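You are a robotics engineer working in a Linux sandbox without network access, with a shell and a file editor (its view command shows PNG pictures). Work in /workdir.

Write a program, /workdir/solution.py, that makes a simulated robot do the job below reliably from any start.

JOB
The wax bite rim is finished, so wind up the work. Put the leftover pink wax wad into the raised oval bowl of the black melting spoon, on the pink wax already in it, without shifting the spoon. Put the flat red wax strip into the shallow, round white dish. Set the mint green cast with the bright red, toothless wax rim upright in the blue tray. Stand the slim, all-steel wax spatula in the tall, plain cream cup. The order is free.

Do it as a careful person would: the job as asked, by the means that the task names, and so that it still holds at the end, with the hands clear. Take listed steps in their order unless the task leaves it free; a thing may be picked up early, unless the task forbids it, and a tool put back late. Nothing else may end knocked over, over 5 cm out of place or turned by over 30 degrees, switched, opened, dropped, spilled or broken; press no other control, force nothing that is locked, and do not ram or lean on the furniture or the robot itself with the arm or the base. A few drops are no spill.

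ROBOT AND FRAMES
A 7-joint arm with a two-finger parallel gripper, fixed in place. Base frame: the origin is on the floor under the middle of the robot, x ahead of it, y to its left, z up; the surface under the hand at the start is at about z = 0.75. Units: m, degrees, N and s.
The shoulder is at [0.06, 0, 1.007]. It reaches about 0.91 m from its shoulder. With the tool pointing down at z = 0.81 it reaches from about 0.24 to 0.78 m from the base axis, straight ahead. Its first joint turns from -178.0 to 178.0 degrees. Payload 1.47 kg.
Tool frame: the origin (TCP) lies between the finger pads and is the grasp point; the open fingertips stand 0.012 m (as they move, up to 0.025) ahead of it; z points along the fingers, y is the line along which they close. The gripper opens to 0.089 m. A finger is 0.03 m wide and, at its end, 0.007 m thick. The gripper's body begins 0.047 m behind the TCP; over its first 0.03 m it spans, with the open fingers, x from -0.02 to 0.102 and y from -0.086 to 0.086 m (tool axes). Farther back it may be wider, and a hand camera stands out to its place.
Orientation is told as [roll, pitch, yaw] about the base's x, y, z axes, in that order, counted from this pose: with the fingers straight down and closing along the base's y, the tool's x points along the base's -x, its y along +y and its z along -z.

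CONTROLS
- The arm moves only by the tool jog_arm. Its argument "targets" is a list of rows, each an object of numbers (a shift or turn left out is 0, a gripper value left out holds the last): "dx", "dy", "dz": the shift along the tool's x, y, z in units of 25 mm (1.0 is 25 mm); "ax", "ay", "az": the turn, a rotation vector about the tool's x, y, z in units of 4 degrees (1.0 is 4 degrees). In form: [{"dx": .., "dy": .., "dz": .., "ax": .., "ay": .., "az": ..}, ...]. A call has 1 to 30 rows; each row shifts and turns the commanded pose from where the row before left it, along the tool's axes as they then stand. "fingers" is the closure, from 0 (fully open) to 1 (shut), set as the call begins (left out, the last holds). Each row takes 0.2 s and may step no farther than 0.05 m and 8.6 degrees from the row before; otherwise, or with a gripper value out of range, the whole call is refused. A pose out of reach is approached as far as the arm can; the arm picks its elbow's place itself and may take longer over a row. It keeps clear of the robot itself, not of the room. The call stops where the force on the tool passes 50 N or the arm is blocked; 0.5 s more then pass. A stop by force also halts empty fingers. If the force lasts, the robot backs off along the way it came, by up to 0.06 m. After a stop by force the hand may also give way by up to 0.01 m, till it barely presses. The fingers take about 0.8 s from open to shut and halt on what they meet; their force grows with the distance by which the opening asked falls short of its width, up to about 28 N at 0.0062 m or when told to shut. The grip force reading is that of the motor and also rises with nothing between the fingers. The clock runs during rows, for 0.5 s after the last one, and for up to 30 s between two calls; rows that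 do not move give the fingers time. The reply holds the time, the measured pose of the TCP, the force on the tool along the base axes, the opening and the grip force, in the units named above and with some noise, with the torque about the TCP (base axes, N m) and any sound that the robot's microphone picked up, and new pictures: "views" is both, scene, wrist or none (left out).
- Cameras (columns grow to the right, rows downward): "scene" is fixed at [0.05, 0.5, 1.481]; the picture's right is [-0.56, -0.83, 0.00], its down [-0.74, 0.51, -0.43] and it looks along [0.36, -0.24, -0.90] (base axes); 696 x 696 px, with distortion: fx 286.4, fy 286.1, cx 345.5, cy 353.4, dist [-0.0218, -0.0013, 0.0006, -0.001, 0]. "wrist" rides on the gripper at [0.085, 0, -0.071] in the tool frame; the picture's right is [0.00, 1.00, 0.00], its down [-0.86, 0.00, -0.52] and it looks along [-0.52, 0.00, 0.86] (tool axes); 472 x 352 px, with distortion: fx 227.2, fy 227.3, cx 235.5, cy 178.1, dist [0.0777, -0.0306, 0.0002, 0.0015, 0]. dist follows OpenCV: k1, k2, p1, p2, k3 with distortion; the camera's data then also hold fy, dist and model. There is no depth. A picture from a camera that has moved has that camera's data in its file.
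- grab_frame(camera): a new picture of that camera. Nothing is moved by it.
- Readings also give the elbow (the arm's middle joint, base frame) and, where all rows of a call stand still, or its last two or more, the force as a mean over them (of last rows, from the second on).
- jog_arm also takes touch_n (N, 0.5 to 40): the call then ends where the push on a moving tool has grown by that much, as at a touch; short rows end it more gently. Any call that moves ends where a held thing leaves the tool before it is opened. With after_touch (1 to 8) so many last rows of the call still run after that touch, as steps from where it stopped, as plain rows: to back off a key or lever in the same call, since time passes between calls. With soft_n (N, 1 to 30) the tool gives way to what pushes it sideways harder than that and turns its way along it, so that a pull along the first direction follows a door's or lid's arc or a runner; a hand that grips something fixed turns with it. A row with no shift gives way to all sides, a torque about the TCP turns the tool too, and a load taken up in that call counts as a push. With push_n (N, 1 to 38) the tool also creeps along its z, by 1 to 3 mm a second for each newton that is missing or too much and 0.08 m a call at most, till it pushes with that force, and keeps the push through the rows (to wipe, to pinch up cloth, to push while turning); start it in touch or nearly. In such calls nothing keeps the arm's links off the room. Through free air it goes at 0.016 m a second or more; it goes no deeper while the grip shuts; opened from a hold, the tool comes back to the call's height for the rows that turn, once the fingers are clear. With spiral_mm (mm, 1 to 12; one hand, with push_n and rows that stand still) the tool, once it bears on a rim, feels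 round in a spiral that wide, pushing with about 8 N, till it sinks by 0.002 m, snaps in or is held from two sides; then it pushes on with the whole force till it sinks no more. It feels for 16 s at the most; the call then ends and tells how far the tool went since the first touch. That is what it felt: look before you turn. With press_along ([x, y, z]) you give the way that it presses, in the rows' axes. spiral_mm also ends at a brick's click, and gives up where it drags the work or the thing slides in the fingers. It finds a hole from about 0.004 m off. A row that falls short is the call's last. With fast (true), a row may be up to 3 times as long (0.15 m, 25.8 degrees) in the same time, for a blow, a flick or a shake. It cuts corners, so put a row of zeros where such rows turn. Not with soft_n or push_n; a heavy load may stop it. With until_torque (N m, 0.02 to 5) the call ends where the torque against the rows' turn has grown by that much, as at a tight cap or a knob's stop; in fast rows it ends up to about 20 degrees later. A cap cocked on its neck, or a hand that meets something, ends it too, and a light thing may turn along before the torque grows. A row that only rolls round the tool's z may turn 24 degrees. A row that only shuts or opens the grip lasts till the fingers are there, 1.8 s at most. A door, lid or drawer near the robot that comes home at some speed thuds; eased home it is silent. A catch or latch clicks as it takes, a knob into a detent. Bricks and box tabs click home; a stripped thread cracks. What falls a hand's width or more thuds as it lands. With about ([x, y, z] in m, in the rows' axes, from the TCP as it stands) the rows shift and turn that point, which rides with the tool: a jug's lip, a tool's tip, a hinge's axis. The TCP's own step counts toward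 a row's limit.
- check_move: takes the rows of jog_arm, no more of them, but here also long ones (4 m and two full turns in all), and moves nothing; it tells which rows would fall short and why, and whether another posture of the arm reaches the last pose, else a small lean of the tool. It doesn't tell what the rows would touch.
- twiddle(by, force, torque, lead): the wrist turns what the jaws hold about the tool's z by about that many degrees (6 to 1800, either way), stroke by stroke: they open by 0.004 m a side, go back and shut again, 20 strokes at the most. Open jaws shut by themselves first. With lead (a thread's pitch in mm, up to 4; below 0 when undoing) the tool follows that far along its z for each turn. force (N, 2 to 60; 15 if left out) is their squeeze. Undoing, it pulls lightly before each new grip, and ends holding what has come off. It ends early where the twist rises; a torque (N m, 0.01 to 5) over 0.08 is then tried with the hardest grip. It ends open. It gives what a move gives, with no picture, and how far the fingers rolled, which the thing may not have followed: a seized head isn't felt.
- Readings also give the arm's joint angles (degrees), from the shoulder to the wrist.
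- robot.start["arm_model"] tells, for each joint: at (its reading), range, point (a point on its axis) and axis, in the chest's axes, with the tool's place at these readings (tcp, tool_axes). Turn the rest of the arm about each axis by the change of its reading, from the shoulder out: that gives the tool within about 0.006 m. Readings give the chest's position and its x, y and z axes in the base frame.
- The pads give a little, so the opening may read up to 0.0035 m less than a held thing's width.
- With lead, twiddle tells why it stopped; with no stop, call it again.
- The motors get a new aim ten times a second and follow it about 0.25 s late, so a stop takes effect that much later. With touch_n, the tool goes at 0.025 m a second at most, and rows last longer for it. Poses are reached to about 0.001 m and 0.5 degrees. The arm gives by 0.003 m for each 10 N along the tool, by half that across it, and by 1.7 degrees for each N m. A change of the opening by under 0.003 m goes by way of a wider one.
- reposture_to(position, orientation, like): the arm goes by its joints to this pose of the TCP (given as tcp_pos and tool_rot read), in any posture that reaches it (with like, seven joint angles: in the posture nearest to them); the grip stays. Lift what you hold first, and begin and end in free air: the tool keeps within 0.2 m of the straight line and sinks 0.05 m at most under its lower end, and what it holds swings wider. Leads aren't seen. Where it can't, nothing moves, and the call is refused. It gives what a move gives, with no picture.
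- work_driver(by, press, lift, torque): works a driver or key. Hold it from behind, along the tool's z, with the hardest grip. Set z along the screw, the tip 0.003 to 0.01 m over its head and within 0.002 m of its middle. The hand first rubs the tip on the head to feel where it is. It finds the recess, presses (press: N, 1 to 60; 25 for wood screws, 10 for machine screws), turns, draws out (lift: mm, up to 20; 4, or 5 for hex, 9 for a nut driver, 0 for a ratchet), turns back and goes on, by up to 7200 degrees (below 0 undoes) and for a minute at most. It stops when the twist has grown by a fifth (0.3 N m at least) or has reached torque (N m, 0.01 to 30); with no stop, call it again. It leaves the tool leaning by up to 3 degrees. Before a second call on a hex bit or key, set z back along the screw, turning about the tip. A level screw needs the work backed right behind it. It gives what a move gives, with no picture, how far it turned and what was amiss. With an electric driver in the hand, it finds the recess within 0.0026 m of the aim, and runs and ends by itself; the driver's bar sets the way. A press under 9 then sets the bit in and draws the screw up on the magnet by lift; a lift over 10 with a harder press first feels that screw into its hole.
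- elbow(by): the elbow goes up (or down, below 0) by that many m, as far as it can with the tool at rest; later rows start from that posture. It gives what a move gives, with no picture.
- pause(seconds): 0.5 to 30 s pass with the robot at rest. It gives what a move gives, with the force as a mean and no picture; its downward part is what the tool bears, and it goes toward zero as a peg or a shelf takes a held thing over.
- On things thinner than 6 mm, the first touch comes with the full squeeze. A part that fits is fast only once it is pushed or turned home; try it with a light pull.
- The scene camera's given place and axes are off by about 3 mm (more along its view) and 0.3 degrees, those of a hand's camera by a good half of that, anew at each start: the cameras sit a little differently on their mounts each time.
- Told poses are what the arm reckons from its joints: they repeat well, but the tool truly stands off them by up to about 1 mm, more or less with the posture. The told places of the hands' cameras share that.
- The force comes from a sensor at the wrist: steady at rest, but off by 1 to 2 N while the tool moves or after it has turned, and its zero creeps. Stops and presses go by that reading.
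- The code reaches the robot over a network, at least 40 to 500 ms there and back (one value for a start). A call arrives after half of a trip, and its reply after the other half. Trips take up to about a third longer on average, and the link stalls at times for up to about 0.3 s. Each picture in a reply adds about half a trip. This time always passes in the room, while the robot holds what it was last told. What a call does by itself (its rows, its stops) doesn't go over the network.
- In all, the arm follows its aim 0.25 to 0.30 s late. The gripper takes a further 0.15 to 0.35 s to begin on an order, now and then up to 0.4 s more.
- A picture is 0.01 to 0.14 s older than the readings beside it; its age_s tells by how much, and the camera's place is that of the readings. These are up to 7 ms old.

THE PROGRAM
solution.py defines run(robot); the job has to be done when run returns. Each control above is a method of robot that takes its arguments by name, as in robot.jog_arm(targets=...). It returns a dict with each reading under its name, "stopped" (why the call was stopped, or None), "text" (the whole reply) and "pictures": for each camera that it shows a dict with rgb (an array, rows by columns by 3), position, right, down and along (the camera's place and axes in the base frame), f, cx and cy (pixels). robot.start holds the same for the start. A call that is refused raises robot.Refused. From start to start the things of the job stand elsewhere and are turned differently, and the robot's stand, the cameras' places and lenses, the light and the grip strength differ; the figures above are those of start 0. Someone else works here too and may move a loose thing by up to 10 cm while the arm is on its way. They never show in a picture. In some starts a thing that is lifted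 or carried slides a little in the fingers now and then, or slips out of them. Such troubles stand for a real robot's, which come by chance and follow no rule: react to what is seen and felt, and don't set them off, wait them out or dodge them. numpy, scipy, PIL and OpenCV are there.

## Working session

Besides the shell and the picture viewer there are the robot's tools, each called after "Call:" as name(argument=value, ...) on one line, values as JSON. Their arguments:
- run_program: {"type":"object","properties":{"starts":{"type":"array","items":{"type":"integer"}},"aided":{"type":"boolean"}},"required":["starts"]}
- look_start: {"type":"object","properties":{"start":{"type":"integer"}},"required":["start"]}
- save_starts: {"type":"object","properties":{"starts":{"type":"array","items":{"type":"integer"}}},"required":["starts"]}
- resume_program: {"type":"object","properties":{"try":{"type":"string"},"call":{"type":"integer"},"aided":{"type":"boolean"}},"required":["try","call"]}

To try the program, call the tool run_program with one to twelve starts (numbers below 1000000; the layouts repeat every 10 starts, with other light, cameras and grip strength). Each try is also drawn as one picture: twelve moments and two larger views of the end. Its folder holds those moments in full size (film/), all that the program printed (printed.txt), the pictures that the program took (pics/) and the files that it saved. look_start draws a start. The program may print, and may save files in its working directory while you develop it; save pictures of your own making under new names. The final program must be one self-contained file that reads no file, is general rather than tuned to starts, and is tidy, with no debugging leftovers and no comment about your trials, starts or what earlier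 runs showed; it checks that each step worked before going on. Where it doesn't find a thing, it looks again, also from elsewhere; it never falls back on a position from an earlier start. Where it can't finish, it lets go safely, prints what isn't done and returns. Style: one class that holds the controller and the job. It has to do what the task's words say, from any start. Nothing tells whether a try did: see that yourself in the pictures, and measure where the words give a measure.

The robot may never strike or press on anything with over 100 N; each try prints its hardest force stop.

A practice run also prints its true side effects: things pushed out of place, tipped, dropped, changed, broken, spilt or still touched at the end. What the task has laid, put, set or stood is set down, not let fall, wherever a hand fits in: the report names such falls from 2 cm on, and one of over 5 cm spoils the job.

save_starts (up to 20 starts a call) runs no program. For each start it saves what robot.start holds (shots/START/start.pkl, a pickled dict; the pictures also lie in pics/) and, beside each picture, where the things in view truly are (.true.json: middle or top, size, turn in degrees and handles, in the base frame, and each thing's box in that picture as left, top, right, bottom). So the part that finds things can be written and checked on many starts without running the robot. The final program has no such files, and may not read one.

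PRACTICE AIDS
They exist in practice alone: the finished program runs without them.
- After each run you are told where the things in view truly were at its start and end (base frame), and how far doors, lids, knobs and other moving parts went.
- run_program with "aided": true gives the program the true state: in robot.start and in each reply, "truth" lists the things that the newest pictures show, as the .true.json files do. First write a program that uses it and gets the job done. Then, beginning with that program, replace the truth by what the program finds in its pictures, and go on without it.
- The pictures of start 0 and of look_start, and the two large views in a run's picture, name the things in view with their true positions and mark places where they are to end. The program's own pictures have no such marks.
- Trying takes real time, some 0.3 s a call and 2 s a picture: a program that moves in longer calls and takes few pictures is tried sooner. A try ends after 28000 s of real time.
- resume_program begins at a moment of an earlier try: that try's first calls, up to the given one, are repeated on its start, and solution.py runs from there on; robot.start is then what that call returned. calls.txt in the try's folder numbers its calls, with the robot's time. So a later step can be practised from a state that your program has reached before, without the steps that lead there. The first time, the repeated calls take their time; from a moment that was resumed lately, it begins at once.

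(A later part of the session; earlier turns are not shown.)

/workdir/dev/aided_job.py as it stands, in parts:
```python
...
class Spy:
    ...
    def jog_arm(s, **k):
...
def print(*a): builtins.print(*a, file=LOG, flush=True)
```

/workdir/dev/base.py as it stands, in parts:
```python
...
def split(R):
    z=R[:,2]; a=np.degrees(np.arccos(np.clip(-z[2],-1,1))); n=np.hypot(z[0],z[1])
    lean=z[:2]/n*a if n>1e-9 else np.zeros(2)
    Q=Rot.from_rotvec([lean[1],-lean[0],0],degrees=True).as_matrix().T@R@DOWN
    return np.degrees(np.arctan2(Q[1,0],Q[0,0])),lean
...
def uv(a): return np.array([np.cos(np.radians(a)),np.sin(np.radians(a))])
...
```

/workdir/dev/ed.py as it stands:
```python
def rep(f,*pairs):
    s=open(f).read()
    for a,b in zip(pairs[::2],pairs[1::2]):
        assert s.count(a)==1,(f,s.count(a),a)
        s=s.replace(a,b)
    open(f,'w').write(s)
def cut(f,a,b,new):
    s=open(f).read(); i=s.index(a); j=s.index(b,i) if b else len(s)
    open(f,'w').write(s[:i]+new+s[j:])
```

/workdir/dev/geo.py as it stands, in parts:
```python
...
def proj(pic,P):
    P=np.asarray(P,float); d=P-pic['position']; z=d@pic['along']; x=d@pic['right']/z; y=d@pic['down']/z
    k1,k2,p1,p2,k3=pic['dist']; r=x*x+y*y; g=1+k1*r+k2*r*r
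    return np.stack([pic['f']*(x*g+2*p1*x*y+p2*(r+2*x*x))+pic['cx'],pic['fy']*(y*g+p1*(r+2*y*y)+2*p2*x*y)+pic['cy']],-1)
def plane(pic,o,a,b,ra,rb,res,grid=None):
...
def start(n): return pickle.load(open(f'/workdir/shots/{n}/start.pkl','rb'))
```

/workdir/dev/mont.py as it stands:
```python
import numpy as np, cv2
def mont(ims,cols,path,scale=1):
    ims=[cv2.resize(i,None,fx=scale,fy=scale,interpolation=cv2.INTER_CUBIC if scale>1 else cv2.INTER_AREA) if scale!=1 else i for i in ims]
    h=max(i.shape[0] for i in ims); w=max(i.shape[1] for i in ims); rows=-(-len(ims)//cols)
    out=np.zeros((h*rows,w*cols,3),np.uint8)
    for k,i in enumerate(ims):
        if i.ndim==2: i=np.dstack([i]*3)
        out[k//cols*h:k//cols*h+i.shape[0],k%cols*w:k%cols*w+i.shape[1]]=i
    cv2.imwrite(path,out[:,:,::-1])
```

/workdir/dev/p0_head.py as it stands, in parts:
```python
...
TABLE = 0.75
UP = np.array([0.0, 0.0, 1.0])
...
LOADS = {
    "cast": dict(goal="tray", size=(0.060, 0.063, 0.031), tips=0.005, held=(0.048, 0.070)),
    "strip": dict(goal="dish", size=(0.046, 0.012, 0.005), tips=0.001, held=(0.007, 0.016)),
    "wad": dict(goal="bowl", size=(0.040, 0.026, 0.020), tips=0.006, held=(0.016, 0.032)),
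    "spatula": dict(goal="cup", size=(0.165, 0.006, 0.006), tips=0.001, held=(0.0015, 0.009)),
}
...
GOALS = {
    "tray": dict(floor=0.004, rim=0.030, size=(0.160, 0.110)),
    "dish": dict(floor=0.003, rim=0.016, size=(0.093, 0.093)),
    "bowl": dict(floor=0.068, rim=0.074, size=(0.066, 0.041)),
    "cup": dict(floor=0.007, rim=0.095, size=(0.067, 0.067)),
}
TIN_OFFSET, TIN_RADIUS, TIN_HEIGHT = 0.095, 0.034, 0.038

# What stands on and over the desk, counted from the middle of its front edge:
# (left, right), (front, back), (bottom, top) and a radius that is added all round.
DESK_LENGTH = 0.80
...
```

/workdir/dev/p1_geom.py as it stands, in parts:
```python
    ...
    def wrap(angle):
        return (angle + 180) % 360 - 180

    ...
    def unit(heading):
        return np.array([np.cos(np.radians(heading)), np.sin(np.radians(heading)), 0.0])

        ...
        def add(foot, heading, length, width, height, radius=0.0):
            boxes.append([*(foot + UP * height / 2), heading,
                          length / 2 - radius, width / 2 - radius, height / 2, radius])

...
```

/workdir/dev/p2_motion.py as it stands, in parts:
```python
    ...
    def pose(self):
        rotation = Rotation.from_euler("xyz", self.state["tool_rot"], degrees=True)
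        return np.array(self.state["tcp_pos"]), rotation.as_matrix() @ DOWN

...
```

```bash
cd /workdir; for d in runs/007*; do echo == $d; grep -v "joints\|touch True\|closed\|down \[\|down cost 0\|off goal\|cost 0\.[0-9] spin.*lean \[0. 0. 0.\]\|MOVED check cup spatula" $d/log.txt | cut -c1-170; done
```

```text
== runs/007_start10
== runs/007_start16
   inhand goal tray [-0.3 -0.4  4.6] 1 0.06
   inhand over tray [-0.3  0.1  8.5] 1 0.0584
   inhand down tray [-0.2 -0.3  8.2] 1 0.0584
strip cost 1.7 spin 7 lean [0. 0. 0.] 0.038
   !! 90.3 ['stopped in row 18: the held thing left the tool; the commanded pose is now the measured one']
   inhand goal dish [-41.5 -47.8  62.8] 1 0.0
  FAILED [44.1, 49.0, 41.0, 78.5, -34.9, 57.5, -55.2]
   !! 116.4 ['stopped in row 5: the held thing left the tool; the commanded pose is now the measured one']
   inhand goal dish [-88.3  16.7  83. ] 0 0.0
  FAILED [63.1, 61.1, 30.9, 46.1, -27.4, 78.3, -22.2]
  down cost 1.0 spin 30 lean [1. 5. 0.]
== runs/007_start18
== runs/007_start19
  down cost 1.0 spin -90 lean [1. 5. 0.]
wad cost 5.1 spin 1 lean [-19. -11.   0.] 0.052
== runs/007_start2
cast cost 1.1 spin 119 lean [ 5. -0.  0.] 0.089
  down cost 2.4 spin 60 lean [ 1. 10.  0.]
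== runs/007_start3
cast cost 1.0 spin 115 lean [0. 0. 0.] 0.089
== runs/007_start4
strip cost 4.2 spin -140 lean [ -6. -14.   0.] 0.038
wad cost 1.2 spin -37 lean [0. 0. 0.] 0.052
   >> moved 136.0 pink wax wad [0.346 0.427 0.76 ] [0.292 0.478 0.76 ] tcp [0.346, 0.4267, 0.7882]
   MOVED at wad wad [-0.054  0.051  9.   ] [0.292, 0.478, 0.76] 0 [0.75, 0.77]
  down cost 1.0 spin -74 lean [ 38. -61.   0.]
== runs/007_start5
strip cost 3.8 spin 69 lean [-4. -2.  0.] 0.038
   inhand lifted strip [-0.1  3.3 33.7] 0 0.0
   inhand goal dish [306.3 267.2  34. ] 0 0.0
   inhand over dish [266.1 265.   13.1] 0 0.0
   inhand down dish [268.3 260.5 -16.8] 0 0.0
== runs/007_start6
strip cost 1.7 spin 7 lean [0. 0. 0.] 0.038
  down cost 1.0 spin 89 lean [1. 5. 0.]
   MOVED check bowl wad [-0.002 -0.001 -1.   ] [0.421, 0.317, 0.828] 2 [0.817, 0.839]
== runs/007_start7
== runs/007_start8
   !! 89.2 ['stopped in row 9: the held thing left the tool; the commanded pose is now the measured one']
   inhand goal dish [-70.6 115.7  54.8] 0 0.0
  FAILED [-14.8, 3.3, 25.6, 138.6, -2.3, 38.5, 14.3]
== runs/007_start9
  down cost 1.0 spin -90 lean [1. 5. 0.]
wad cost 5.1 spin 1 lean [-19. -11.   0.] 0.052
   MOVED check bowl wad [ 0.    -0.002  1.   ] [0.493, 0.317, 0.828] 3 [0.817, 0.839]
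```

```bash
cd /workdir/dev; grep -A3 "^strip" ../runs/007_start5/log.txt | cut -c1-120; cat > data.py <<'EOF'
from geo import *
import glob
NAMES = {'pink wax wad': ('wad', 90), 'red wax strip': ('strip', 0), 'melting spoon bowl': ('bowl', 0), 'instrument cup': ('cup', 0),
         'steel wax spatula': ('spatula', 0), 'mint cast with wax rim': ('cast', -90), 'white plastic dish': ('dish', 0), 'finished tray': ('tray', 0)}
def truth(s):
    T={}
    for t in s['truth']:
        if t['name'] in NAMES:
            n,o=NAMES[t['name']]; c=t.get('centre',t.get('top')); T[n]=np.array([c[0],c[1],t['yaw']+o,c[2]])
    b=T['bowl']; T['desk']=np.array([*(b[:2]-0.0716*uv(b[2])+0.071*uv(b[2]+90)),b[2],0.75])
    return T
def runs(pat='00[67]'):
    for d in sorted(glob.glob(f'/workdir/runs/{pat}*/shots.pkl')):
        yield d.split('/')[-2],pickle.load(open(d,'rb'))
EOF
cat > stats.py <<'EOF'
from data import *
from collections import defaultdict
C=defaultdict(list)
P={'wad':('wad',0,0,.768,.006),'strip':('strip',0,0,.755,.002),'bowl':('bowl',0,0,.818,.011),'ring':('bowl',0,.019,.822,.0005),'tray':('tray',0,0,.755,.03),'dish':('dish',0,0,.755,.02),
'cuprim':('cup',.032,0,.845,.0005),'tin':('bowl',-.1,0,.78,.01),'rim':('cast',.005,-.025,.78,.002),'mint':('cast',-.024,0,.765,.003),'palate':('cast',0,0,.765,.006),
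'wood':('desk',.27,.04,.75,.015),'trim':('desk',-.3,.005,.75,.002),'worn':('desk',-.25,.06,.75,.01),'green':('desk',-.15,-.2,.75,.01),'mat1':('desk',-.17,.14,.75,.015),'mat2':('desk',.13,.13,.75,.01),'mat3':('desk',-.01,.15,.75,.01),'matg':('desk',.08,.02,.75,.005),'case':('desk',-.08,.2,.78,.005)}
for name,S in runs():
    g=[]
    for tag,s in S:
        if tag.split()[0] not in('survey','look','hover'): continue
        T=truth(s); pic=s['pictures']['wrist']
        for k,(n,a,b,z,r) in P.items():
            if n not in T or (n in('wad','strip','cast') and T[n][3]>{'wad':.761,'strip':.753,'cast':.767}[n]) or (n in('tray','dish','bowl') and tag!='survey'): continue
            t=T[n]; c=t[:2]+a*uv(t[2])+b*uv(t[2]+90)
            pts=np.array([[c[0]+i*r,c[1]+j*r,z] for i in(-1,0,1) for j in (-1,0,1)])
            d=pts[0]-pic['position']
            if d@pic['along']/np.linalg.norm(d)<.6: continue
            u=proj(pic,pts).round().astype(int)
            if u.min()<0 or u[:,0].max()>471 or u[:,1].max()>215: continue
            v=pic['rgb'][u[:,1],u[:,0]]+8.
            C[k]+=list(v)
            if k=='green': g+=list(v)
    g=np.array(g); print(name,np.round(np.median(np.log(g[:,[0,2]]/g[:,[1]]),0),2),end='; ')
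print()
for k,v in C.items():
    v=np.array(v); q=[3,15,50,85,97]
    print(f'{k:7s}',len(v),'R/G',np.round(np.percentile(np.log(v[:,0]/v[:,1]),q),2),'B/G',np.round(np.percentile(np.log(v[:,2]/v[:,1]),q),2),'L',np.percentile(v.mean(1)-8,q).round())
EOF
python3 stats.py; python3 -c "
from data import *
ims=[]
for name,S in runs('007'):
    ims.append([s for t,s in S if t=='look spatula'][0]['pictures']['wrist']['rgb'][40:260,60:410])
mont(ims,4,'../pics/a.png')"
```

```text
strip cost 3.8 spin 69 lean [-4. -2.  0.] 0.038
  touch True [0.4 0.4 2.3]
  closed 0.0 [-0.2, 0.2, 0.3] 19.0 [-0.2 -0.3  3.4]
   inhand lifted strip [-0.1  3.3 33.7] 0 0.0Traceback (most recent call last):
  File "/workdir/dev/stats.py", line 23, in <module>
    g=np.array(g); print(name,np.round(np.median(np.log(g[:,[0,2]]/g[:,[1]]),0),2),end='; ')
                                                        ~^^^^^^^^^
IndexError: too many indices for array: array is 1-dimensional, but 2 were indexed
```

View /workdir/pics/a.png

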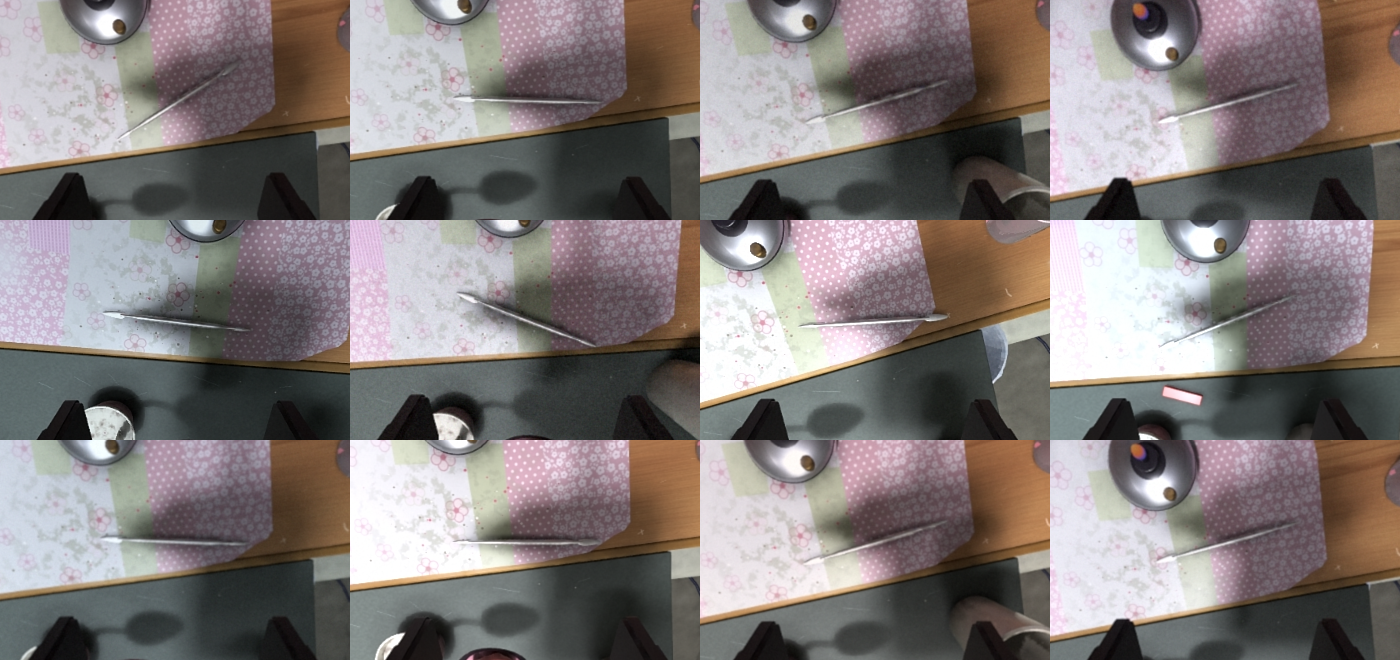

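```bash
cd /workdir/dev; sed -i "s/'green':('desk',-.15,-.2,.75,.01)/'green':('desk',-.25,-.02,.75,.01)/" stats.py; python3 stats.py
```

```text
006_start0 [-0.03 -0.03]; 006_start11 [-0.06 -0.03]; 007_start10 [-0.07 -0.02]; 007_start16 [-0.08 -0.02]; 007_start18 [-0.08 -0.02]; 007_start19 [-0.07  0.  ]; 007_start2 [-0.13  0.  ]; 007_start3 [-0.08 -0.01]; 007_start4 [-0.09 -0.02]; 007_start5 [-0.12  0.  ]; 007_start6 [-0.12  0.  ]; 007_start7 [-0.07 -0.01]; 007_start8 [-0.05 -0.02]; 007_start9 [-0.08 -0.01]; 
strip   648 R/G [0.12 0.46 0.76 0.92 0.97] B/G [-0.07 -0.05 -0.02  0.01  0.03] L [ 75.  90. 143. 177. 231.]
bowl    387 R/G [0.09 0.21 0.35 0.54 0.72] B/G [0.   0.04 0.09 0.12 0.15] L [ 70. 117. 183. 221. 243.]
ring    414 R/G [-0.06  0.    0.13  0.38  0.51] B/G [0.   0.03 0.1  0.17 0.21] L [ 31.  38.  50.  80. 100.]
rim     666 R/G [0.03 0.35 0.73 0.88 0.93] B/G [-0.08 -0.05 -0.02  0.02  0.05] L [ 61.  89. 138. 170. 206.]
mint    738 R/G [-0.33 -0.28 -0.25 -0.19 -0.11] B/G [-0.08 -0.07 -0.05 -0.02  0.  ] L [ 68.  96. 182. 213. 238.]
palate  711 R/G [0.35 0.57 0.62 0.67 0.77] B/G [0.05 0.31 0.38 0.41 0.43] L [ 48.  66. 124. 156. 174.]
wood    450 R/G [0.23 0.26 0.3  0.33 0.35] B/G [-0.42 -0.39 -0.37 -0.35 -0.33] L [ 61.  87. 121. 145. 158.]
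mat2    648 R/G [0.08 0.13 0.18 0.22 0.24] B/G [0.05 0.07 0.09 0.1  0.12] L [ 70. 146. 177. 207. 239.]
mat3    765 R/G [-0.07 -0.04  0.    0.06  0.1 ] B/G [-0.11 -0.09  0.02  0.06  0.09] L [ 88. 149. 206. 234. 253.]
matg    846 R/G [-0.08 -0.07 -0.02  0.01  0.12] B/G [-0.28 -0.15 -0.12 -0.1  -0.05] L [ 82. 143. 189. 218. 237.]
wad     666 R/G [0.15 0.28 0.38 0.45 0.49] B/G [-0.03 -0.02 -0.01  0.01  0.02] L [ 74. 102. 154. 203. 226.]
dish    243 R/G [-0.04 -0.    0.    0.02  0.03] B/G [-0.02 -0.01  0.    0.03  0.04] L [219. 234. 247. 255. 255.]
tin     477 R/G [-0.04 -0.01  0.01  0.04  0.06] B/G [-0.07 -0.05 -0.02  0.    0.01] L [105. 146. 233. 254. 255.]
trim    738 R/G [-0.08 -0.01  0.14  0.21  0.27] B/G [-0.53 -0.41 -0.28 -0.02  0.03] L [ 43.  80. 122. 201. 246.]
worn    729 R/G [0.   0.08 0.2  0.25 0.27] B/G [-0.43 -0.41 -0.37 -0.29  0.05] L [ 86. 149. 186. 212. 235.]
green   720 R/G [-0.13 -0.12 -0.08 -0.05 -0.02] B/G [-0.04 -0.03 -0.01  0.    0.01] L [ 77. 102. 121. 139. 149.]
mat1    432 R/G [0.   0.02 0.1  0.14 0.17] B/G [0.   0.04 0.08 0.11 0.13] L [173. 203. 227. 248. 255.]
case    144 R/G [0.21 0.26 0.3  0.36 0.4 ] B/G [0.06 0.08 0.09 0.11 0.13] L [113. 124. 142. 162. 181.]
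tray    378 R/G [-0.43 -0.39 -0.33 -0.27 -0.23] B/G [0.23 0.28 0.31 0.35 0.38] L [ 97. 137. 160. 187. 199.]
cuprim  252 R/G [-0.03 -0.02  0.    0.03  0.05] B/G [-0.06 -0.05 -0.03 -0.01 -0.  ] L [ 96. 113. 179. 237. 255.]
```

```bash
cd /workdir/dev; cat > castm.py <<'EOF'
from data import *
zs=[.002,.008,.014,.018,.022,.026,.030,.033]
acc={z:[] for z in zs}; wad=[]
for name,S in runs():
    for tag,s in S:
        if tag not in('survey','look cast','hover cast'): continue
        T=truth(s); pic=s['pictures']['wrist']; t=T['cast']
        u=proj(pic,[t[0],t[1],.765])
        if not(50<u[0]<420 and 40<u[1]<200): continue
        a=np.array([*uv(t[2]),0]); b=np.array([*uv(t[2]+90),0])
        for z in zs: acc[z].append(plane(pic,[t[0],t[1],.75+z],a,b,(-.042,.042),(-.042,.042),0.0003,0.01))
mont([np.mean(acc[z],0).astype(np.uint8) for z in zs],4,'../pics/a.png')
EOF
python3 castm.py
```

```text
(no output)
```

View /workdir/pics/a.png

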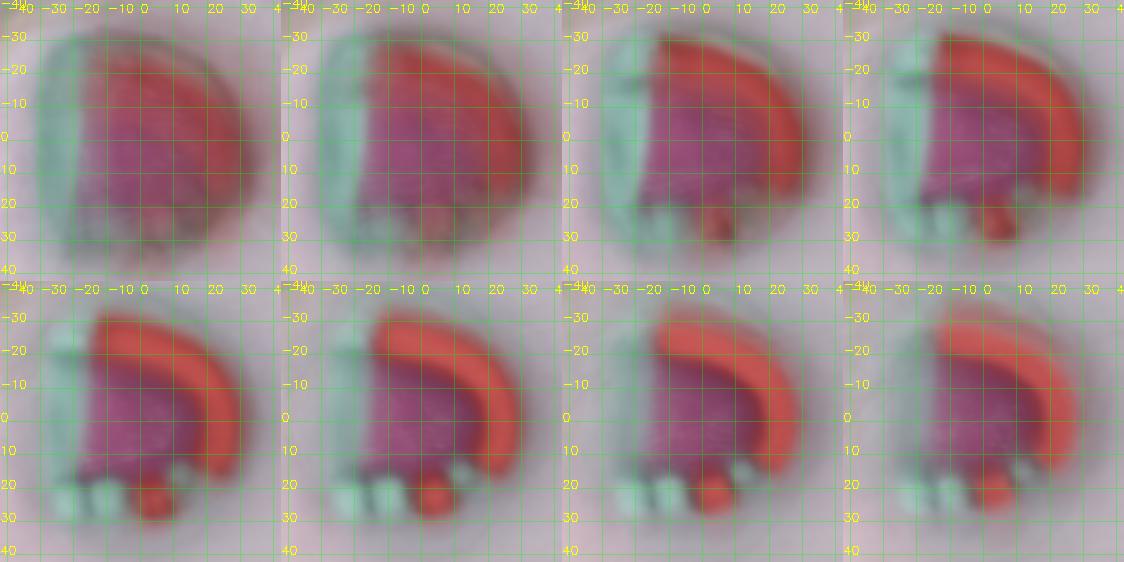

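```bash
cd /workdir/dev; python3 - <<'EOF'
from ed import *
rep('p0_head.py','''
# What stands on''','''
# Marks on the upright cast, in mm: toward its front, to its left, up.
CAST_RIM = [(-11, -23.5, 28), (-5, -22.5, 28), (1, -21, 28), (7, -18.5, 28), (13, -15, 28),
            (18, -10, 28), (21, -4, 28), (22, 2, 28), (21.5, 8, 28), (20, 13, 28), (3, 22, 27)]
CAST_MINT = [(-23, -23, 19), (-23, -11, 16), (-24, 0, 16), (-24, 11, 16), (-22, 22, 25), (-11, 22, 26)]
CAST_PALATE = [(-10, -9, 19), (-11, 9, 19), (2, -6, 19), (2, 8, 19), (-5, 0, 19)]

# A fit scores 1 where all of a thing's marks are seen as they should be.
FOUND, STILL_THERE = 0.6, 0.42

# What stands on''')
EOF
cat > p3_vision.py <<'EOF'
    # ------------------------------------------------------------------ pictures

    def make_view(self, picture, on_hand=True):
        """(projection matrix, image) with the lens straightened and the hand blanked out.

        The image's channels are logarithms, so that shadows and exposure hardly matter:
        of the brightness, of red over green and of blue over green.
        """
        lens = np.array([[picture["f"], 0, picture["cx"]],
                         [0, picture.get("fy", picture["f"]), picture["cy"]], [0, 0, 1]])
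        axes = np.array([picture["right"], picture["down"], picture["along"]])
        matrix = lens @ np.column_stack([axes, -axes @ picture["position"]])
        rgb = cv2.GaussianBlur(np.asarray(picture["rgb"], np.float32), (0, 0), 0.5)
        red, green, blue = np.moveaxis(np.log(rgb + 8), 2, 0)
        maps = cv2.initUndistortRectifyMap(lens, np.asarray(picture.get("dist", [0.0] * 5), float),
                                           None, lens, red.shape[::-1], cv2.CV_32FC1)
        image = cv2.remap(np.dstack([(red + green + blue) / 3, red - green, blue - green]),
                          *maps, cv2.INTER_LINEAR, borderValue=[np.nan] * 3)
        if on_hand:
            for part in self.blind_parts():
                pixels = self.project(matrix, self.pose[0] + part @ self.pose[1].T)
                cv2.fillConvexPoly(image, cv2.convexHull(pixels.astype(np.int32)), [np.nan] * 3)
        return matrix, image

    def blind_parts(self):
        """Corners, in the tool frame, of what blocks the hand camera's sight."""
        pad, tip = self.gap / 2, self.tip(self.gap)
        finger = np.array([(x, pad + y, tip + z) for x in (-0.018, 0.018) for y, z in
                           ((-0.002, 0.002), (0.011, 0.002), (0.04, -0.05), (0.06, -0.07), (-0.008, -0.07))])
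        parts = [finger, finger * (1, -1, 1)]
        if self.load:
            centre, axes = self.load_pose
            corners = np.array(list(product((-0.5, 0.5), repeat=3))) * np.add(LOADS[self.load]["size"], 0.006)
            parts.append(centre + corners @ axes.T)
        return parts

    def snap(self):
        """A view from the hand camera, taken once the arm has come to rest."""
        self.state = self.robot.jog_arm(targets=[{}], views="wrist")
        return self.make_view(self.state["pictures"]["wrist"])

    @staticmethod
    def project(matrix, points):
        scaled = points @ matrix[:, :3].T + matrix[:, 3]
        return np.clip(scaled[..., :2] / np.maximum(scaled[..., 2:], 1e-6), -5000, 5000)

    @staticmethod
    def eye(view):
        return -np.linalg.solve(view[0][:, :3], view[0][:, 3])

    def cast_rays(self, view, pixels, height):
        """Where the rays through these pixels meet the level at a height over the bench."""
        rays = np.column_stack([pixels, np.ones(len(pixels))]) @ np.linalg.inv(view[0][:, :3]).T
        eye = self.eye(view)
        return (eye + rays * (TABLE + height - eye[2]) / np.minimum(rays[:, 2:], -1e-6))[:, :2]

    def sample(self, view, points):
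        """The three channels at an array of rows of points; NaN where they aren't in sight."""
        pixels = self.project(view[0], points).astype(np.float32)
        values = cv2.remap(view[1], pixels, None, cv2.INTER_LINEAR, borderValue=[np.nan] * 3)
        return np.moveaxis(values, 2, 0)

    def probe(self, view, spots, marks):
        """The three channels at a thing's marks (in its own frame), for each spot that it may have."""
        x, y, z = np.reshape(marks, (-1, 3)).T
        cos, sin = np.cos(np.radians(spots[:, 2:])), np.sin(np.radians(spots[:, 2:]))
        points = np.stack([spots[:, :1] + x * cos - y * sin, spots[:, 1:2] + x * sin + y * cos,
                           TABLE + z + 0 * cos], axis=-1)
        return self.sample(view, points).reshape(3, len(spots), *np.shape(marks)[:-1])

    @staticmethod
    def rings(size, squareness, offsets, height, count=20):
        """Marks round an oval (squareness 2) or a box, by offset from its edge and by direction."""
        angles = (np.arange(count) + 0.5) * 2 * np.pi / count
        rays = np.column_stack([np.cos(angles), np.sin(angles)])
        edge = rays / np.linalg.norm(rays, squareness, axis=1, keepdims=True)
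        normals = np.sign(edge) * abs(edge) ** (squareness - 1) / size[:2]
        normals /= np.linalg.norm(normals, axis=1, keepdims=True)
        marks = edge * size[:2] / 2 + np.multiply.outer(offsets, normals)
        return np.dstack([marks, np.full(marks.shape[:2], height)])

    @staticmethod
    def ramp(value, zero, one):
        return np.clip((value - zero) / (one - zero), 0, 1)

    @staticmethod
    def seen_mean(values, axis, unseen=np.nan):
        count = np.isfinite(values).sum(axis, keepdims=True)
        return np.where(count, np.nansum(values, axis, keepdims=True) / np.maximum(count, 1), unseen)

    @staticmethod
    def wax(colour):
        """High for red and salmon; nil for grey, for the orange wood and for the lilac mat."""
        return np.maximum(colour[1] - np.maximum(1.6 * colour[2], -1.2 * colour[2] - 0.02), 0)

    def mint(self, colour):
        return self.ramp(-colour[1] - 2 * np.maximum(colour[2], 0), 0.11, 0.2)

    def blue(self, colour):
        return self.ramp(np.minimum(colour[2], -colour[1]), 0.05, 0.14)

    def grey(self, colour):
        return self.ramp(np.hypot(colour[1], colour[2]), 0.25, 0.13)

    # ------------------------------------------------------------------ what things look like
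    # Each method rates, for each spot, a row of marks: 1 if as expected, NaN if out of sight.

    def rate_wax(self, view, spots, marks):
        wax = self.wax(self.probe(view, spots, marks))
        level = self.seen_mean(wax[:, 0], 1)
        filled = self.ramp(wax / np.maximum(level, 0.16)[:, None], 0.2, 0.8)
        return filled[:, :3].mean(1) - filled[:, 3:].mean(1), level

    def rate_wad(self, view, spots):
        marks = self.rings((0.040, 0.027), 2.7, (-0.008, -0.004, -0.002, 0.002, 0.0045, 0.008), 0.011)
        edge, level = self.rate_wax(view, spots, marks)
        return edge * self.ramp(level, 0.8, 0.62) * self.ramp(level, 0.12, 0.24)

    def rate_strip(self, view, spots):
        marks = self.rings(LOADS["strip"]["size"], 12, (-0.004, -0.003, -0.0015, 0.0015, 0.003, 0.006), 0.004)
        return self.rate_wax(view, spots, marks)[0]

    def rate_cast(self, view, spots):
        spread = np.array([(0, 0, 0), (3, 0, 0), (-3, 0, 0), (0, 3, 0), (0, -3, 0)])[:, None]
        rim, mint, palate = (self.probe(view, spots, (spread + marks) / 1000)
                             for marks in (CAST_RIM, CAST_MINT, CAST_PALATE))
        parts = [self.ramp(self.wax(rim), 0.15, 0.5).mean(1), self.mint(mint).mean(1),
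                 self.ramp(np.minimum(palate[1], palate[2]), 0.1, 0.22).mean(1)]
        weakest = np.min([self.seen_mean(part, 1, 1.0) for part in parts], axis=0)
        return np.hstack(parts) * self.ramp(weakest, -0.3, 0.4)

    def rate_spatula(self, view, spots):
        """A thin grey ridge with the same cross-section all along, and none beyond its ends."""
        along, across = np.linspace(-0.1035, 0.1035, 70), np.linspace(-0.0072, 0.0072, 13)
        marks = np.array([[(x, y, 0.0035) for y in across] for x in along])
        colour = self.probe(view, spots, marks).reshape(3, len(spots), 35, 2, 13).mean(3)
        light = colour[0]
        flanks = light[..., :2].mean(-1), light[..., -2:].mean(-1)
        section = light - np.linspace(*flanks, 13, axis=-1)
        usual = self.seen_mean(section[:, 7:28], 1)
        alike = self.ramp((section * usual).sum(-1) / ((usual ** 2).sum(-1) + 1e-6), 0.1, 0.5)
        ridge = (np.maximum(light[..., 4:9].max(-1) - np.maximum(*flanks), 0)
                 + np.maximum(np.minimum(*flanks) - light[..., 3:10].min(-1), 0))
        present = self.ramp(ridge, 0.03, 0.13) * (0.35 + 0.65 * alike)
        beyond = np.maximum(self.seen_mean(present[:, :3], 1, 0.3), self.seen_mean(present[:, -3:], 1, 0.3))
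        tint = self.seen_mean(np.hypot(*colour[1:, :, 7:28, 5:8].mean(-1)), 1)
        return (present[:, 4:31] - 0.5 * beyond) * self.ramp(tint, 0.2, 0.09) + 0.2 - tint

    def rate_tray(self, view, spots):
        rim, size = GOALS["tray"]["rim"], np.array(GOALS["tray"]["size"])
        offsets = -0.012, -0.005, -0.002, 0.002, 0.005, 0.012
        blue = np.minimum(self.blue(self.probe(view, spots, self.rings(size, 14, offsets, rim, 32))),
                          self.blue(self.probe(view, spots, self.rings(size - 0.008, 14, offsets, 0.004, 32))))
        return blue[:, :3].mean(1) - blue[:, 3:].mean(1)

    def rate_dish(self, view, spots):
        spec = GOALS["dish"]
        colour = self.probe(view, spots, self.rings(spec["size"], 2, (-0.025, -0.012, -0.0015, 0.002, 0.005),
                                                    spec["rim"], 24))
        white = colour[0] - 1.5 * np.hypot(colour[1], colour[2])
        step = white[:, 2:3] - white[:, 3:]
        edge = 0.75 * self.ramp(step, 0, 0.15).mean(1) + 0.25 * self.ramp(step[:, 0], 0, 0.8)
        brighter = self.seen_mean(white[:, :2].mean(1) - white[:, 4], 1)
        hollow = self.seen_mean(white[:, 2] - white[:, :2].mean(1), 1)
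        return edge * self.grey(colour)[:, :2].mean(1) * self.ramp(brighter, -0.05, 0.1) * self.ramp(hollow, 0.35, 0.15)

    def rate_cup(self, view, spots):
        """A thin pale ring round a shaded hollow."""
        spec = GOALS["cup"]
        colour = self.probe(view, spots, self.rings(spec["size"], 2, (-0.02, -0.007, -0.002, 0.003), spec["rim"], 24))
        deep, wall, rim, outside = np.moveaxis(colour[0], 1, 0)
        ring = (0.35 * self.ramp(rim - wall, -0.03, 0.1) + 0.45 * self.ramp(rim - outside, -0.03, 0.12)
                + 0.2 * self.ramp(2 * rim - wall - outside, 0, 1.2))
        hollow = self.ramp(self.seen_mean(rim - deep, 1), 0.0, 0.25)
        return ring * self.grey(colour)[:, :3].min(1) * hollow

    def rate_bowl(self, view, spots):
        """Pink wax in a black oval, with the pale tin that bears the spoon behind it."""
        wax = self.probe(view, spots, self.rings((0.053, 0.032), 2, (-0.008, -0.003, -0.0015), 0.068))
        rim = self.probe(view, spots, self.rings((0.053, 0.032), 2, (0.0015, 0.003), 0.07))
        pink = self.ramp(wax[1, :, :2], 0.03, 0.12) * self.ramp(wax[2, :, :2], -0.2, -0.08)
        framed = self.ramp(wax[0, :, 1:].mean(1) - rim[0].mean(1), 0.0, 0.8)
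        tin = self.probe(view, spots, self.rings([2 * TIN_RADIUS] * 2, 2, (-0.016, -0.003, 0.005), TIN_HEIGHT, 12)
                         - (TIN_OFFSET, 0, 0))
        pale = self.ramp(tin[0, :, :2] - tin[0, :, 2:], 0.0, 0.4).mean(1) * self.grey(tin)[:, 0]
        return pink.mean(1) * (0.2 + 0.8 * framed) * (0.5 + 0.55 * self.seen_mean(pale, 1, 0.5))

    def rate_desk(self, view, spots):
        """The wooden top with its mat, between the grey bench and the floor."""
        end, steps = DESK_LENGTH / 2, (0.006, 0.015, 0.03, 0.06)
        wood = [(side * (end - a), b, 0) for side in (-1, 1) for a in steps + (0.1, 0.14) for b in steps]
        beside = [(side * (end + a), b, 0) for side in (-1, 1) for a in steps for b in steps]
        before = [(a, -b, 0) for a in np.linspace(-0.38, 0.38, 9) for b in steps]
        mat = [(a, b, 0) for a in (-0.18, -0.15, 0.13, 0.17, 0.2) for b in (0.03, 0.06, 0.1, 0.14)]
        wood, around, mat = (self.probe(view, spots, marks) for marks in (wood, beside + before, mat))
        orange = [self.ramp(np.minimum(colour[1] + 0.05, -colour[2]), 0.08, 0.2) for colour in (wood, around)]
        lilac = self.ramp(np.minimum(mat[1], mat[2] + 0.03), -0.03, 0.04)
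        plain = (1 - orange[1]) * self.ramp(around[1], 0.16, 0.06)
        return 2 * np.hstack([orange[0], plain, lilac]) - 1

    # ------------------------------------------------------------------ finding things

    def score(self, name, views, spots, share=0.7):
        """How well each spot fits the views; it counts less if under this share of marks is in sight."""
        scores = []
        for chunk in np.array_split(spots, len(spots) // 2000 + 1):
            rates = np.array([getattr(self, "rate_" + name)(view, chunk) for view in views])
            in_sight = np.isfinite(rates).any(0).mean(1)
            scores.append(self.seen_mean(rates, (0, 2), 0.0).ravel() * np.minimum(in_sight / share, 1))
        return np.concatenate(scores)

    def fit(self, name, views, spot, share=0.7):
        """Climbs from a spot to the best one near it: (score, spot)."""
        step, turn = {"desk": (0.016, 4), "tray": (0.006, 6), "spatula": (0.002, 1.5),
                      "dish": (0.002, 0), "cup": (0.002, 0)}.get(name, (0.002, 6))
        moves = np.array(list(product((0, -1, 1), repeat=3))) * (step, step, turn)
        if name == "spatula":
            moves = np.vstack([moves, np.outer(np.arange(-12, 13, 3), (step, 0, 0))])
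        for scale in (1, 0.5, 0.25):
            for _ in range(8):
                trials = spot + scale * moves @ self.turn(UP * spot[2]).T
                scores = self.score(name, views, trials, share)
                spot = trials[scores.argmax()]
                if scores.argmax() == 0:
                    break
        return scores.max(), spot

    def guesses(self, name, view):
        """Spots worth rating, by what the view shows at them."""
        colour = np.moveaxis(view[1], 2, 0)
        if name == "spatula":
            return self.line_guesses(view)
        # Each: the pixels that may be its middle, their height, the grid's pitch and the headings.
        likely, height, pitch, headings = {
            "wad": (self.wax(colour) > 0.2, 0.011, 0.004, range(0, 180, 30)),
            "strip": (self.wax(colour) > 0.1, 0.004, 0.004, range(0, 180, 15)),
            "cast": (np.minimum(colour[1], colour[2]) > 0.2, 0.019, 0.005, range(0, 360, 20)),
            "bowl": (self.wax(colour) > 0.15, 0.068, 0.004, range(0, 360, 20)),
            "tray": (self.blue(colour) > 0.5, 0.03, 0.012, range(0, 180, 15)),
            "dish": (self.grey(colour) > 0.5, 0.016, 0.004, [0]),
            "cup": (self.grey(colour) > 0.5, 0.095, 0.003, [0]),
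            "desk": (np.isfinite(colour[0]), 0.0, 0.035, range(0, 360, 10))}[name]
        if name in ("tray", "dish"):
            likely |= colour[1] > 0.2
        places = self.cast_rays(view, np.argwhere(likely)[:, ::-1], height)
        places = places[np.linalg.norm(places - self.shoulder[:2], axis=1) < 0.95]
        cells = np.unique(np.round(places / pitch) @ (1, 1j)) * pitch
        return np.column_stack([np.repeat(cells.real, len(headings)), np.repeat(cells.imag, len(headings)),
                                np.tile(headings, len(cells))])

    def line_guesses(self, view):
        """Spots along the straight edges in a view."""
        light = np.nan_to_num((view[1][..., 0] - 3.2) * 105).clip(0, 255).astype(np.uint8)
        lines = cv2.createLineSegmentDetector(scale=1.0).detect(light)[0]
        spots = []
        if lines is not None:
            for a, b in self.cast_rays(view, lines.reshape(-1, 2), 0.0035).reshape(-1, 2, 2):
                if 0.02 < np.linalg.norm(b - a) < 0.18:
                    heading = self.heading(b - a)
                    spots += [(*((a + b) / 2 + x * self.unit(heading)[:2] + y * self.unit(heading + 90)[:2]), heading)
                              for x in np.linspace(-0.06, 0.06, 9) for y in (-0.002, 0, 0.002)]
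        return np.reshape(spots, (-1, 3))

    def plausible(self, name, spots):
        """Which spots lie in the open part of the bench, before the robot."""
        offsets = spots[:, :2] - self.shoulder[:2]
        good = abs(np.linalg.norm(offsets, axis=1) - 0.56) < 0.37
        if name == "desk":
            return good & (abs(self.wrap(spots[:, 2] + 90 - self.heading(offsets.T))) < 65)
        if "desk" in self.spots:
            desk = self.spots["desk"]
            right, back = ((spots[:, :2] - desk[:2]) @ self.turn(UP * desk[2])[:2, :2]).T
            good &= (back < 0.21) | (abs(right) > DESK_LENGTH / 2 + 0.05)
        return good

    def search(self, name, views, near=None, radius=0.16):
        """The best fit of a thing anywhere in the views, or near a spot: (score, spot)."""
        best = 0.0, None
        for view in views:
            spots = self.guesses(name, view)
            spots = spots[self.plausible(name, spots)]
            if near is not None:
                spots = spots[np.linalg.norm(spots[:, :2] - near[:2], axis=1) < radius]
            if not len(spots):
                continue
            scores = self.score(name, [view], spots)
            for _ in range(4):
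                if scores.max() < 0.25:
                    break
                spot = spots[scores.argmax()]
                scores[np.linalg.norm(spots[:, :2] - spot[:2], axis=1) < 0.02] = 0
                best = max(best, self.fit(name, views, spot), key=lambda fit: fit[0])
        return best

EOF
cat > ev.py <<'EOF'
from data import *
import sys,time,warnings
from collections import defaultdict
src=''.join(open(f).read() for f in ('p0_head.py','p1_geom.py','p2_motion.py','p3_vision.py','p4_plan.py'))
import os
if os.path.exists('p5_job.py'): src+=open('p5_job.py').read()
G={}; exec(compile(src,'src','exec'),G); WB=G['WaxBench']
class Rb: start=start(0)
def bench(s,T,load=None):
    w=WB(Rb); w.state=s; w.spots={'desk':T['desk'][:3]}
    if load and s['finger_gap']>0.002:
        p,r=w.pose; w.load=load; w.load_pose=(r.T@(T[load][[0,1,3]]-p),np.diag([1.,-1,-1]))
    return w
def err(n,sp,t):
    if sp is None: return np.array([999,999,999.])
    d=(sp[:2]-t[:2])*1000; per={'cast':360,'bowl':360,'desk':360}.get(n,180)
    a=0 if n in('dish','cup') else (sp[2]-t[2]+per/2)%per-per/2
    return np.array([d@uv(t[2]),d@uv(t[2]+90),a])
OF={'tray':'cast','dish':'strip','bowl':'wad','cup':'spatula'}
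if __name__=='__main__':
    names=sys.argv[1].split(','); pat=sys.argv[2] if len(sys.argv)>2 else '00[67]'
    R=defaultdict(list)
    for run,S in runs(pat):
        sv=[s for t,s in S if t=='survey'][:5]; T=truth(sv[0])
        V=[bench(s,T).make_view(s['pictures']['wrist']) for s in sv]; w=bench(sv[0],T)
        def rec(kind,n,f,T):
            t0=time.time(); sc,sp=f(); R[n,kind].append((run,sc,err(n,sp,T[n]),time.time()-t0))
        def false(w,n,V,T):
            old=w.plausible; of=w.fit; rad=0.11 if n=='spatula' else 0.05
            w.plausible=lambda n_,sp: old(n_,sp)&(np.linalg.norm(sp[:,:2]-T[n][:2],axis=1)>rad)
            def fit(*a):
                sc,sp=of(*a); return (sc if np.linalg.norm(sp[:2]-T[n][:2])>rad*.8 else 0),sp
            w.fit=fit
            r=w.search(n,V); w.plausible=old; w.fit=of; return r
        for n in names:
            if n=='desk':
                s=S[0][1]; v=w.make_view(s['pictures']['scene'],False); o=w.search(n,[v]); rec('scene',n,lambda:w.search(n,[v]),T)
                rec('survey',n,lambda:w.fit(n,V,o[1]),T); continue
            rec('survey',n,lambda:w.search(n,V),T)
            rec('FALSE survey',n,lambda:false(w,n,V,T),T)
        for tag,s in S:
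            k=tag.split()
            if len(k)<2: continue
            T={**T,**truth(s)}; n=k[1]
            if k[0] in('look','check'):
                w=bench(s,T); v=w.make_view(s['pictures']['wrist'])
                for m in names:
                    if m!='desk': rec('FALSE',m,lambda:false(w,m,[v],T),T)
            if n not in names or k[0]=='lifted': continue
            w=bench(s,T,OF[n] if k[0] in('goal','over','down') else None); v=w.make_view(s['pictures']['wrist'])
            if k[0] in('look','goal','check'): rec(k[0],n,lambda:w.search(n,[v],T[n]),T)
            else: rec(k[0],n,lambda:w.fit(n,[v],T[n][:3],0.25),T)
    for (n,k),L in sorted(R.items()):
        sc=np.array([l[1] for l in L]); E=np.array([l[2] for l in L])
        if 'FALSE' in k:
            print(f'{n:8s}{k:13s} top',[(L[i][0][9:],round(float(sc[i]),2),E[i][:2].round().astype(int).tolist()) for i in np.argsort(-sc)[:3]])
        else: print(f'{n:8s}{k:7s}',len(L),'score',np.round(np.percentile(sc,[0,50]),2),L[sc.argmin()][0][9:],'mean',E.mean(0).round(1),'max',abs(E).max(0).round(1),'t %.1f'%np.mean([l[3] for l in L]))
EOF
export OMP_NUM_THREADS=1 OPENBLAS_NUM_THREADS=1; (python3 ev.py desk,wad,strip,cast,tray > /tmp/e1 2>&1 &  python3 ev.py spatula,dish,cup,bowl > /tmp/e2 2>&1; wait); cat /tmp/e1 /tmp/e2
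```

```text
Traceback (most recent call last):
  File "/workdir/dev/ev.py", line 44, in <module>
    T={**T,**truth(s)}; n=k[1]
             ~~~~~^^^
  File "/workdir/dev/data.py", line 10, in truth
    b=T['bowl']; T['desk']=np.array([*(b[:2]-0.0716*uv(b[2])+0.071*uv(b[2]+90)),b[2],0.75])
      ~^^^^^^^^
KeyError: 'bowl'
Traceback (most recent call last):
  File "/workdir/dev/ev.py", line 44, in <module>
    T={**T,**truth(s)}; n=k[1]
             ~~~~~^^^
  File "/workdir/dev/data.py", line 10, in truth
    b=T['bowl']; T['desk']=np.array([*(b[:2]-0.0716*uv(b[2])+0.071*uv(b[2]+90)),b[2],0.75])
      ~^^^^^^^^
KeyError: 'bowl'
```

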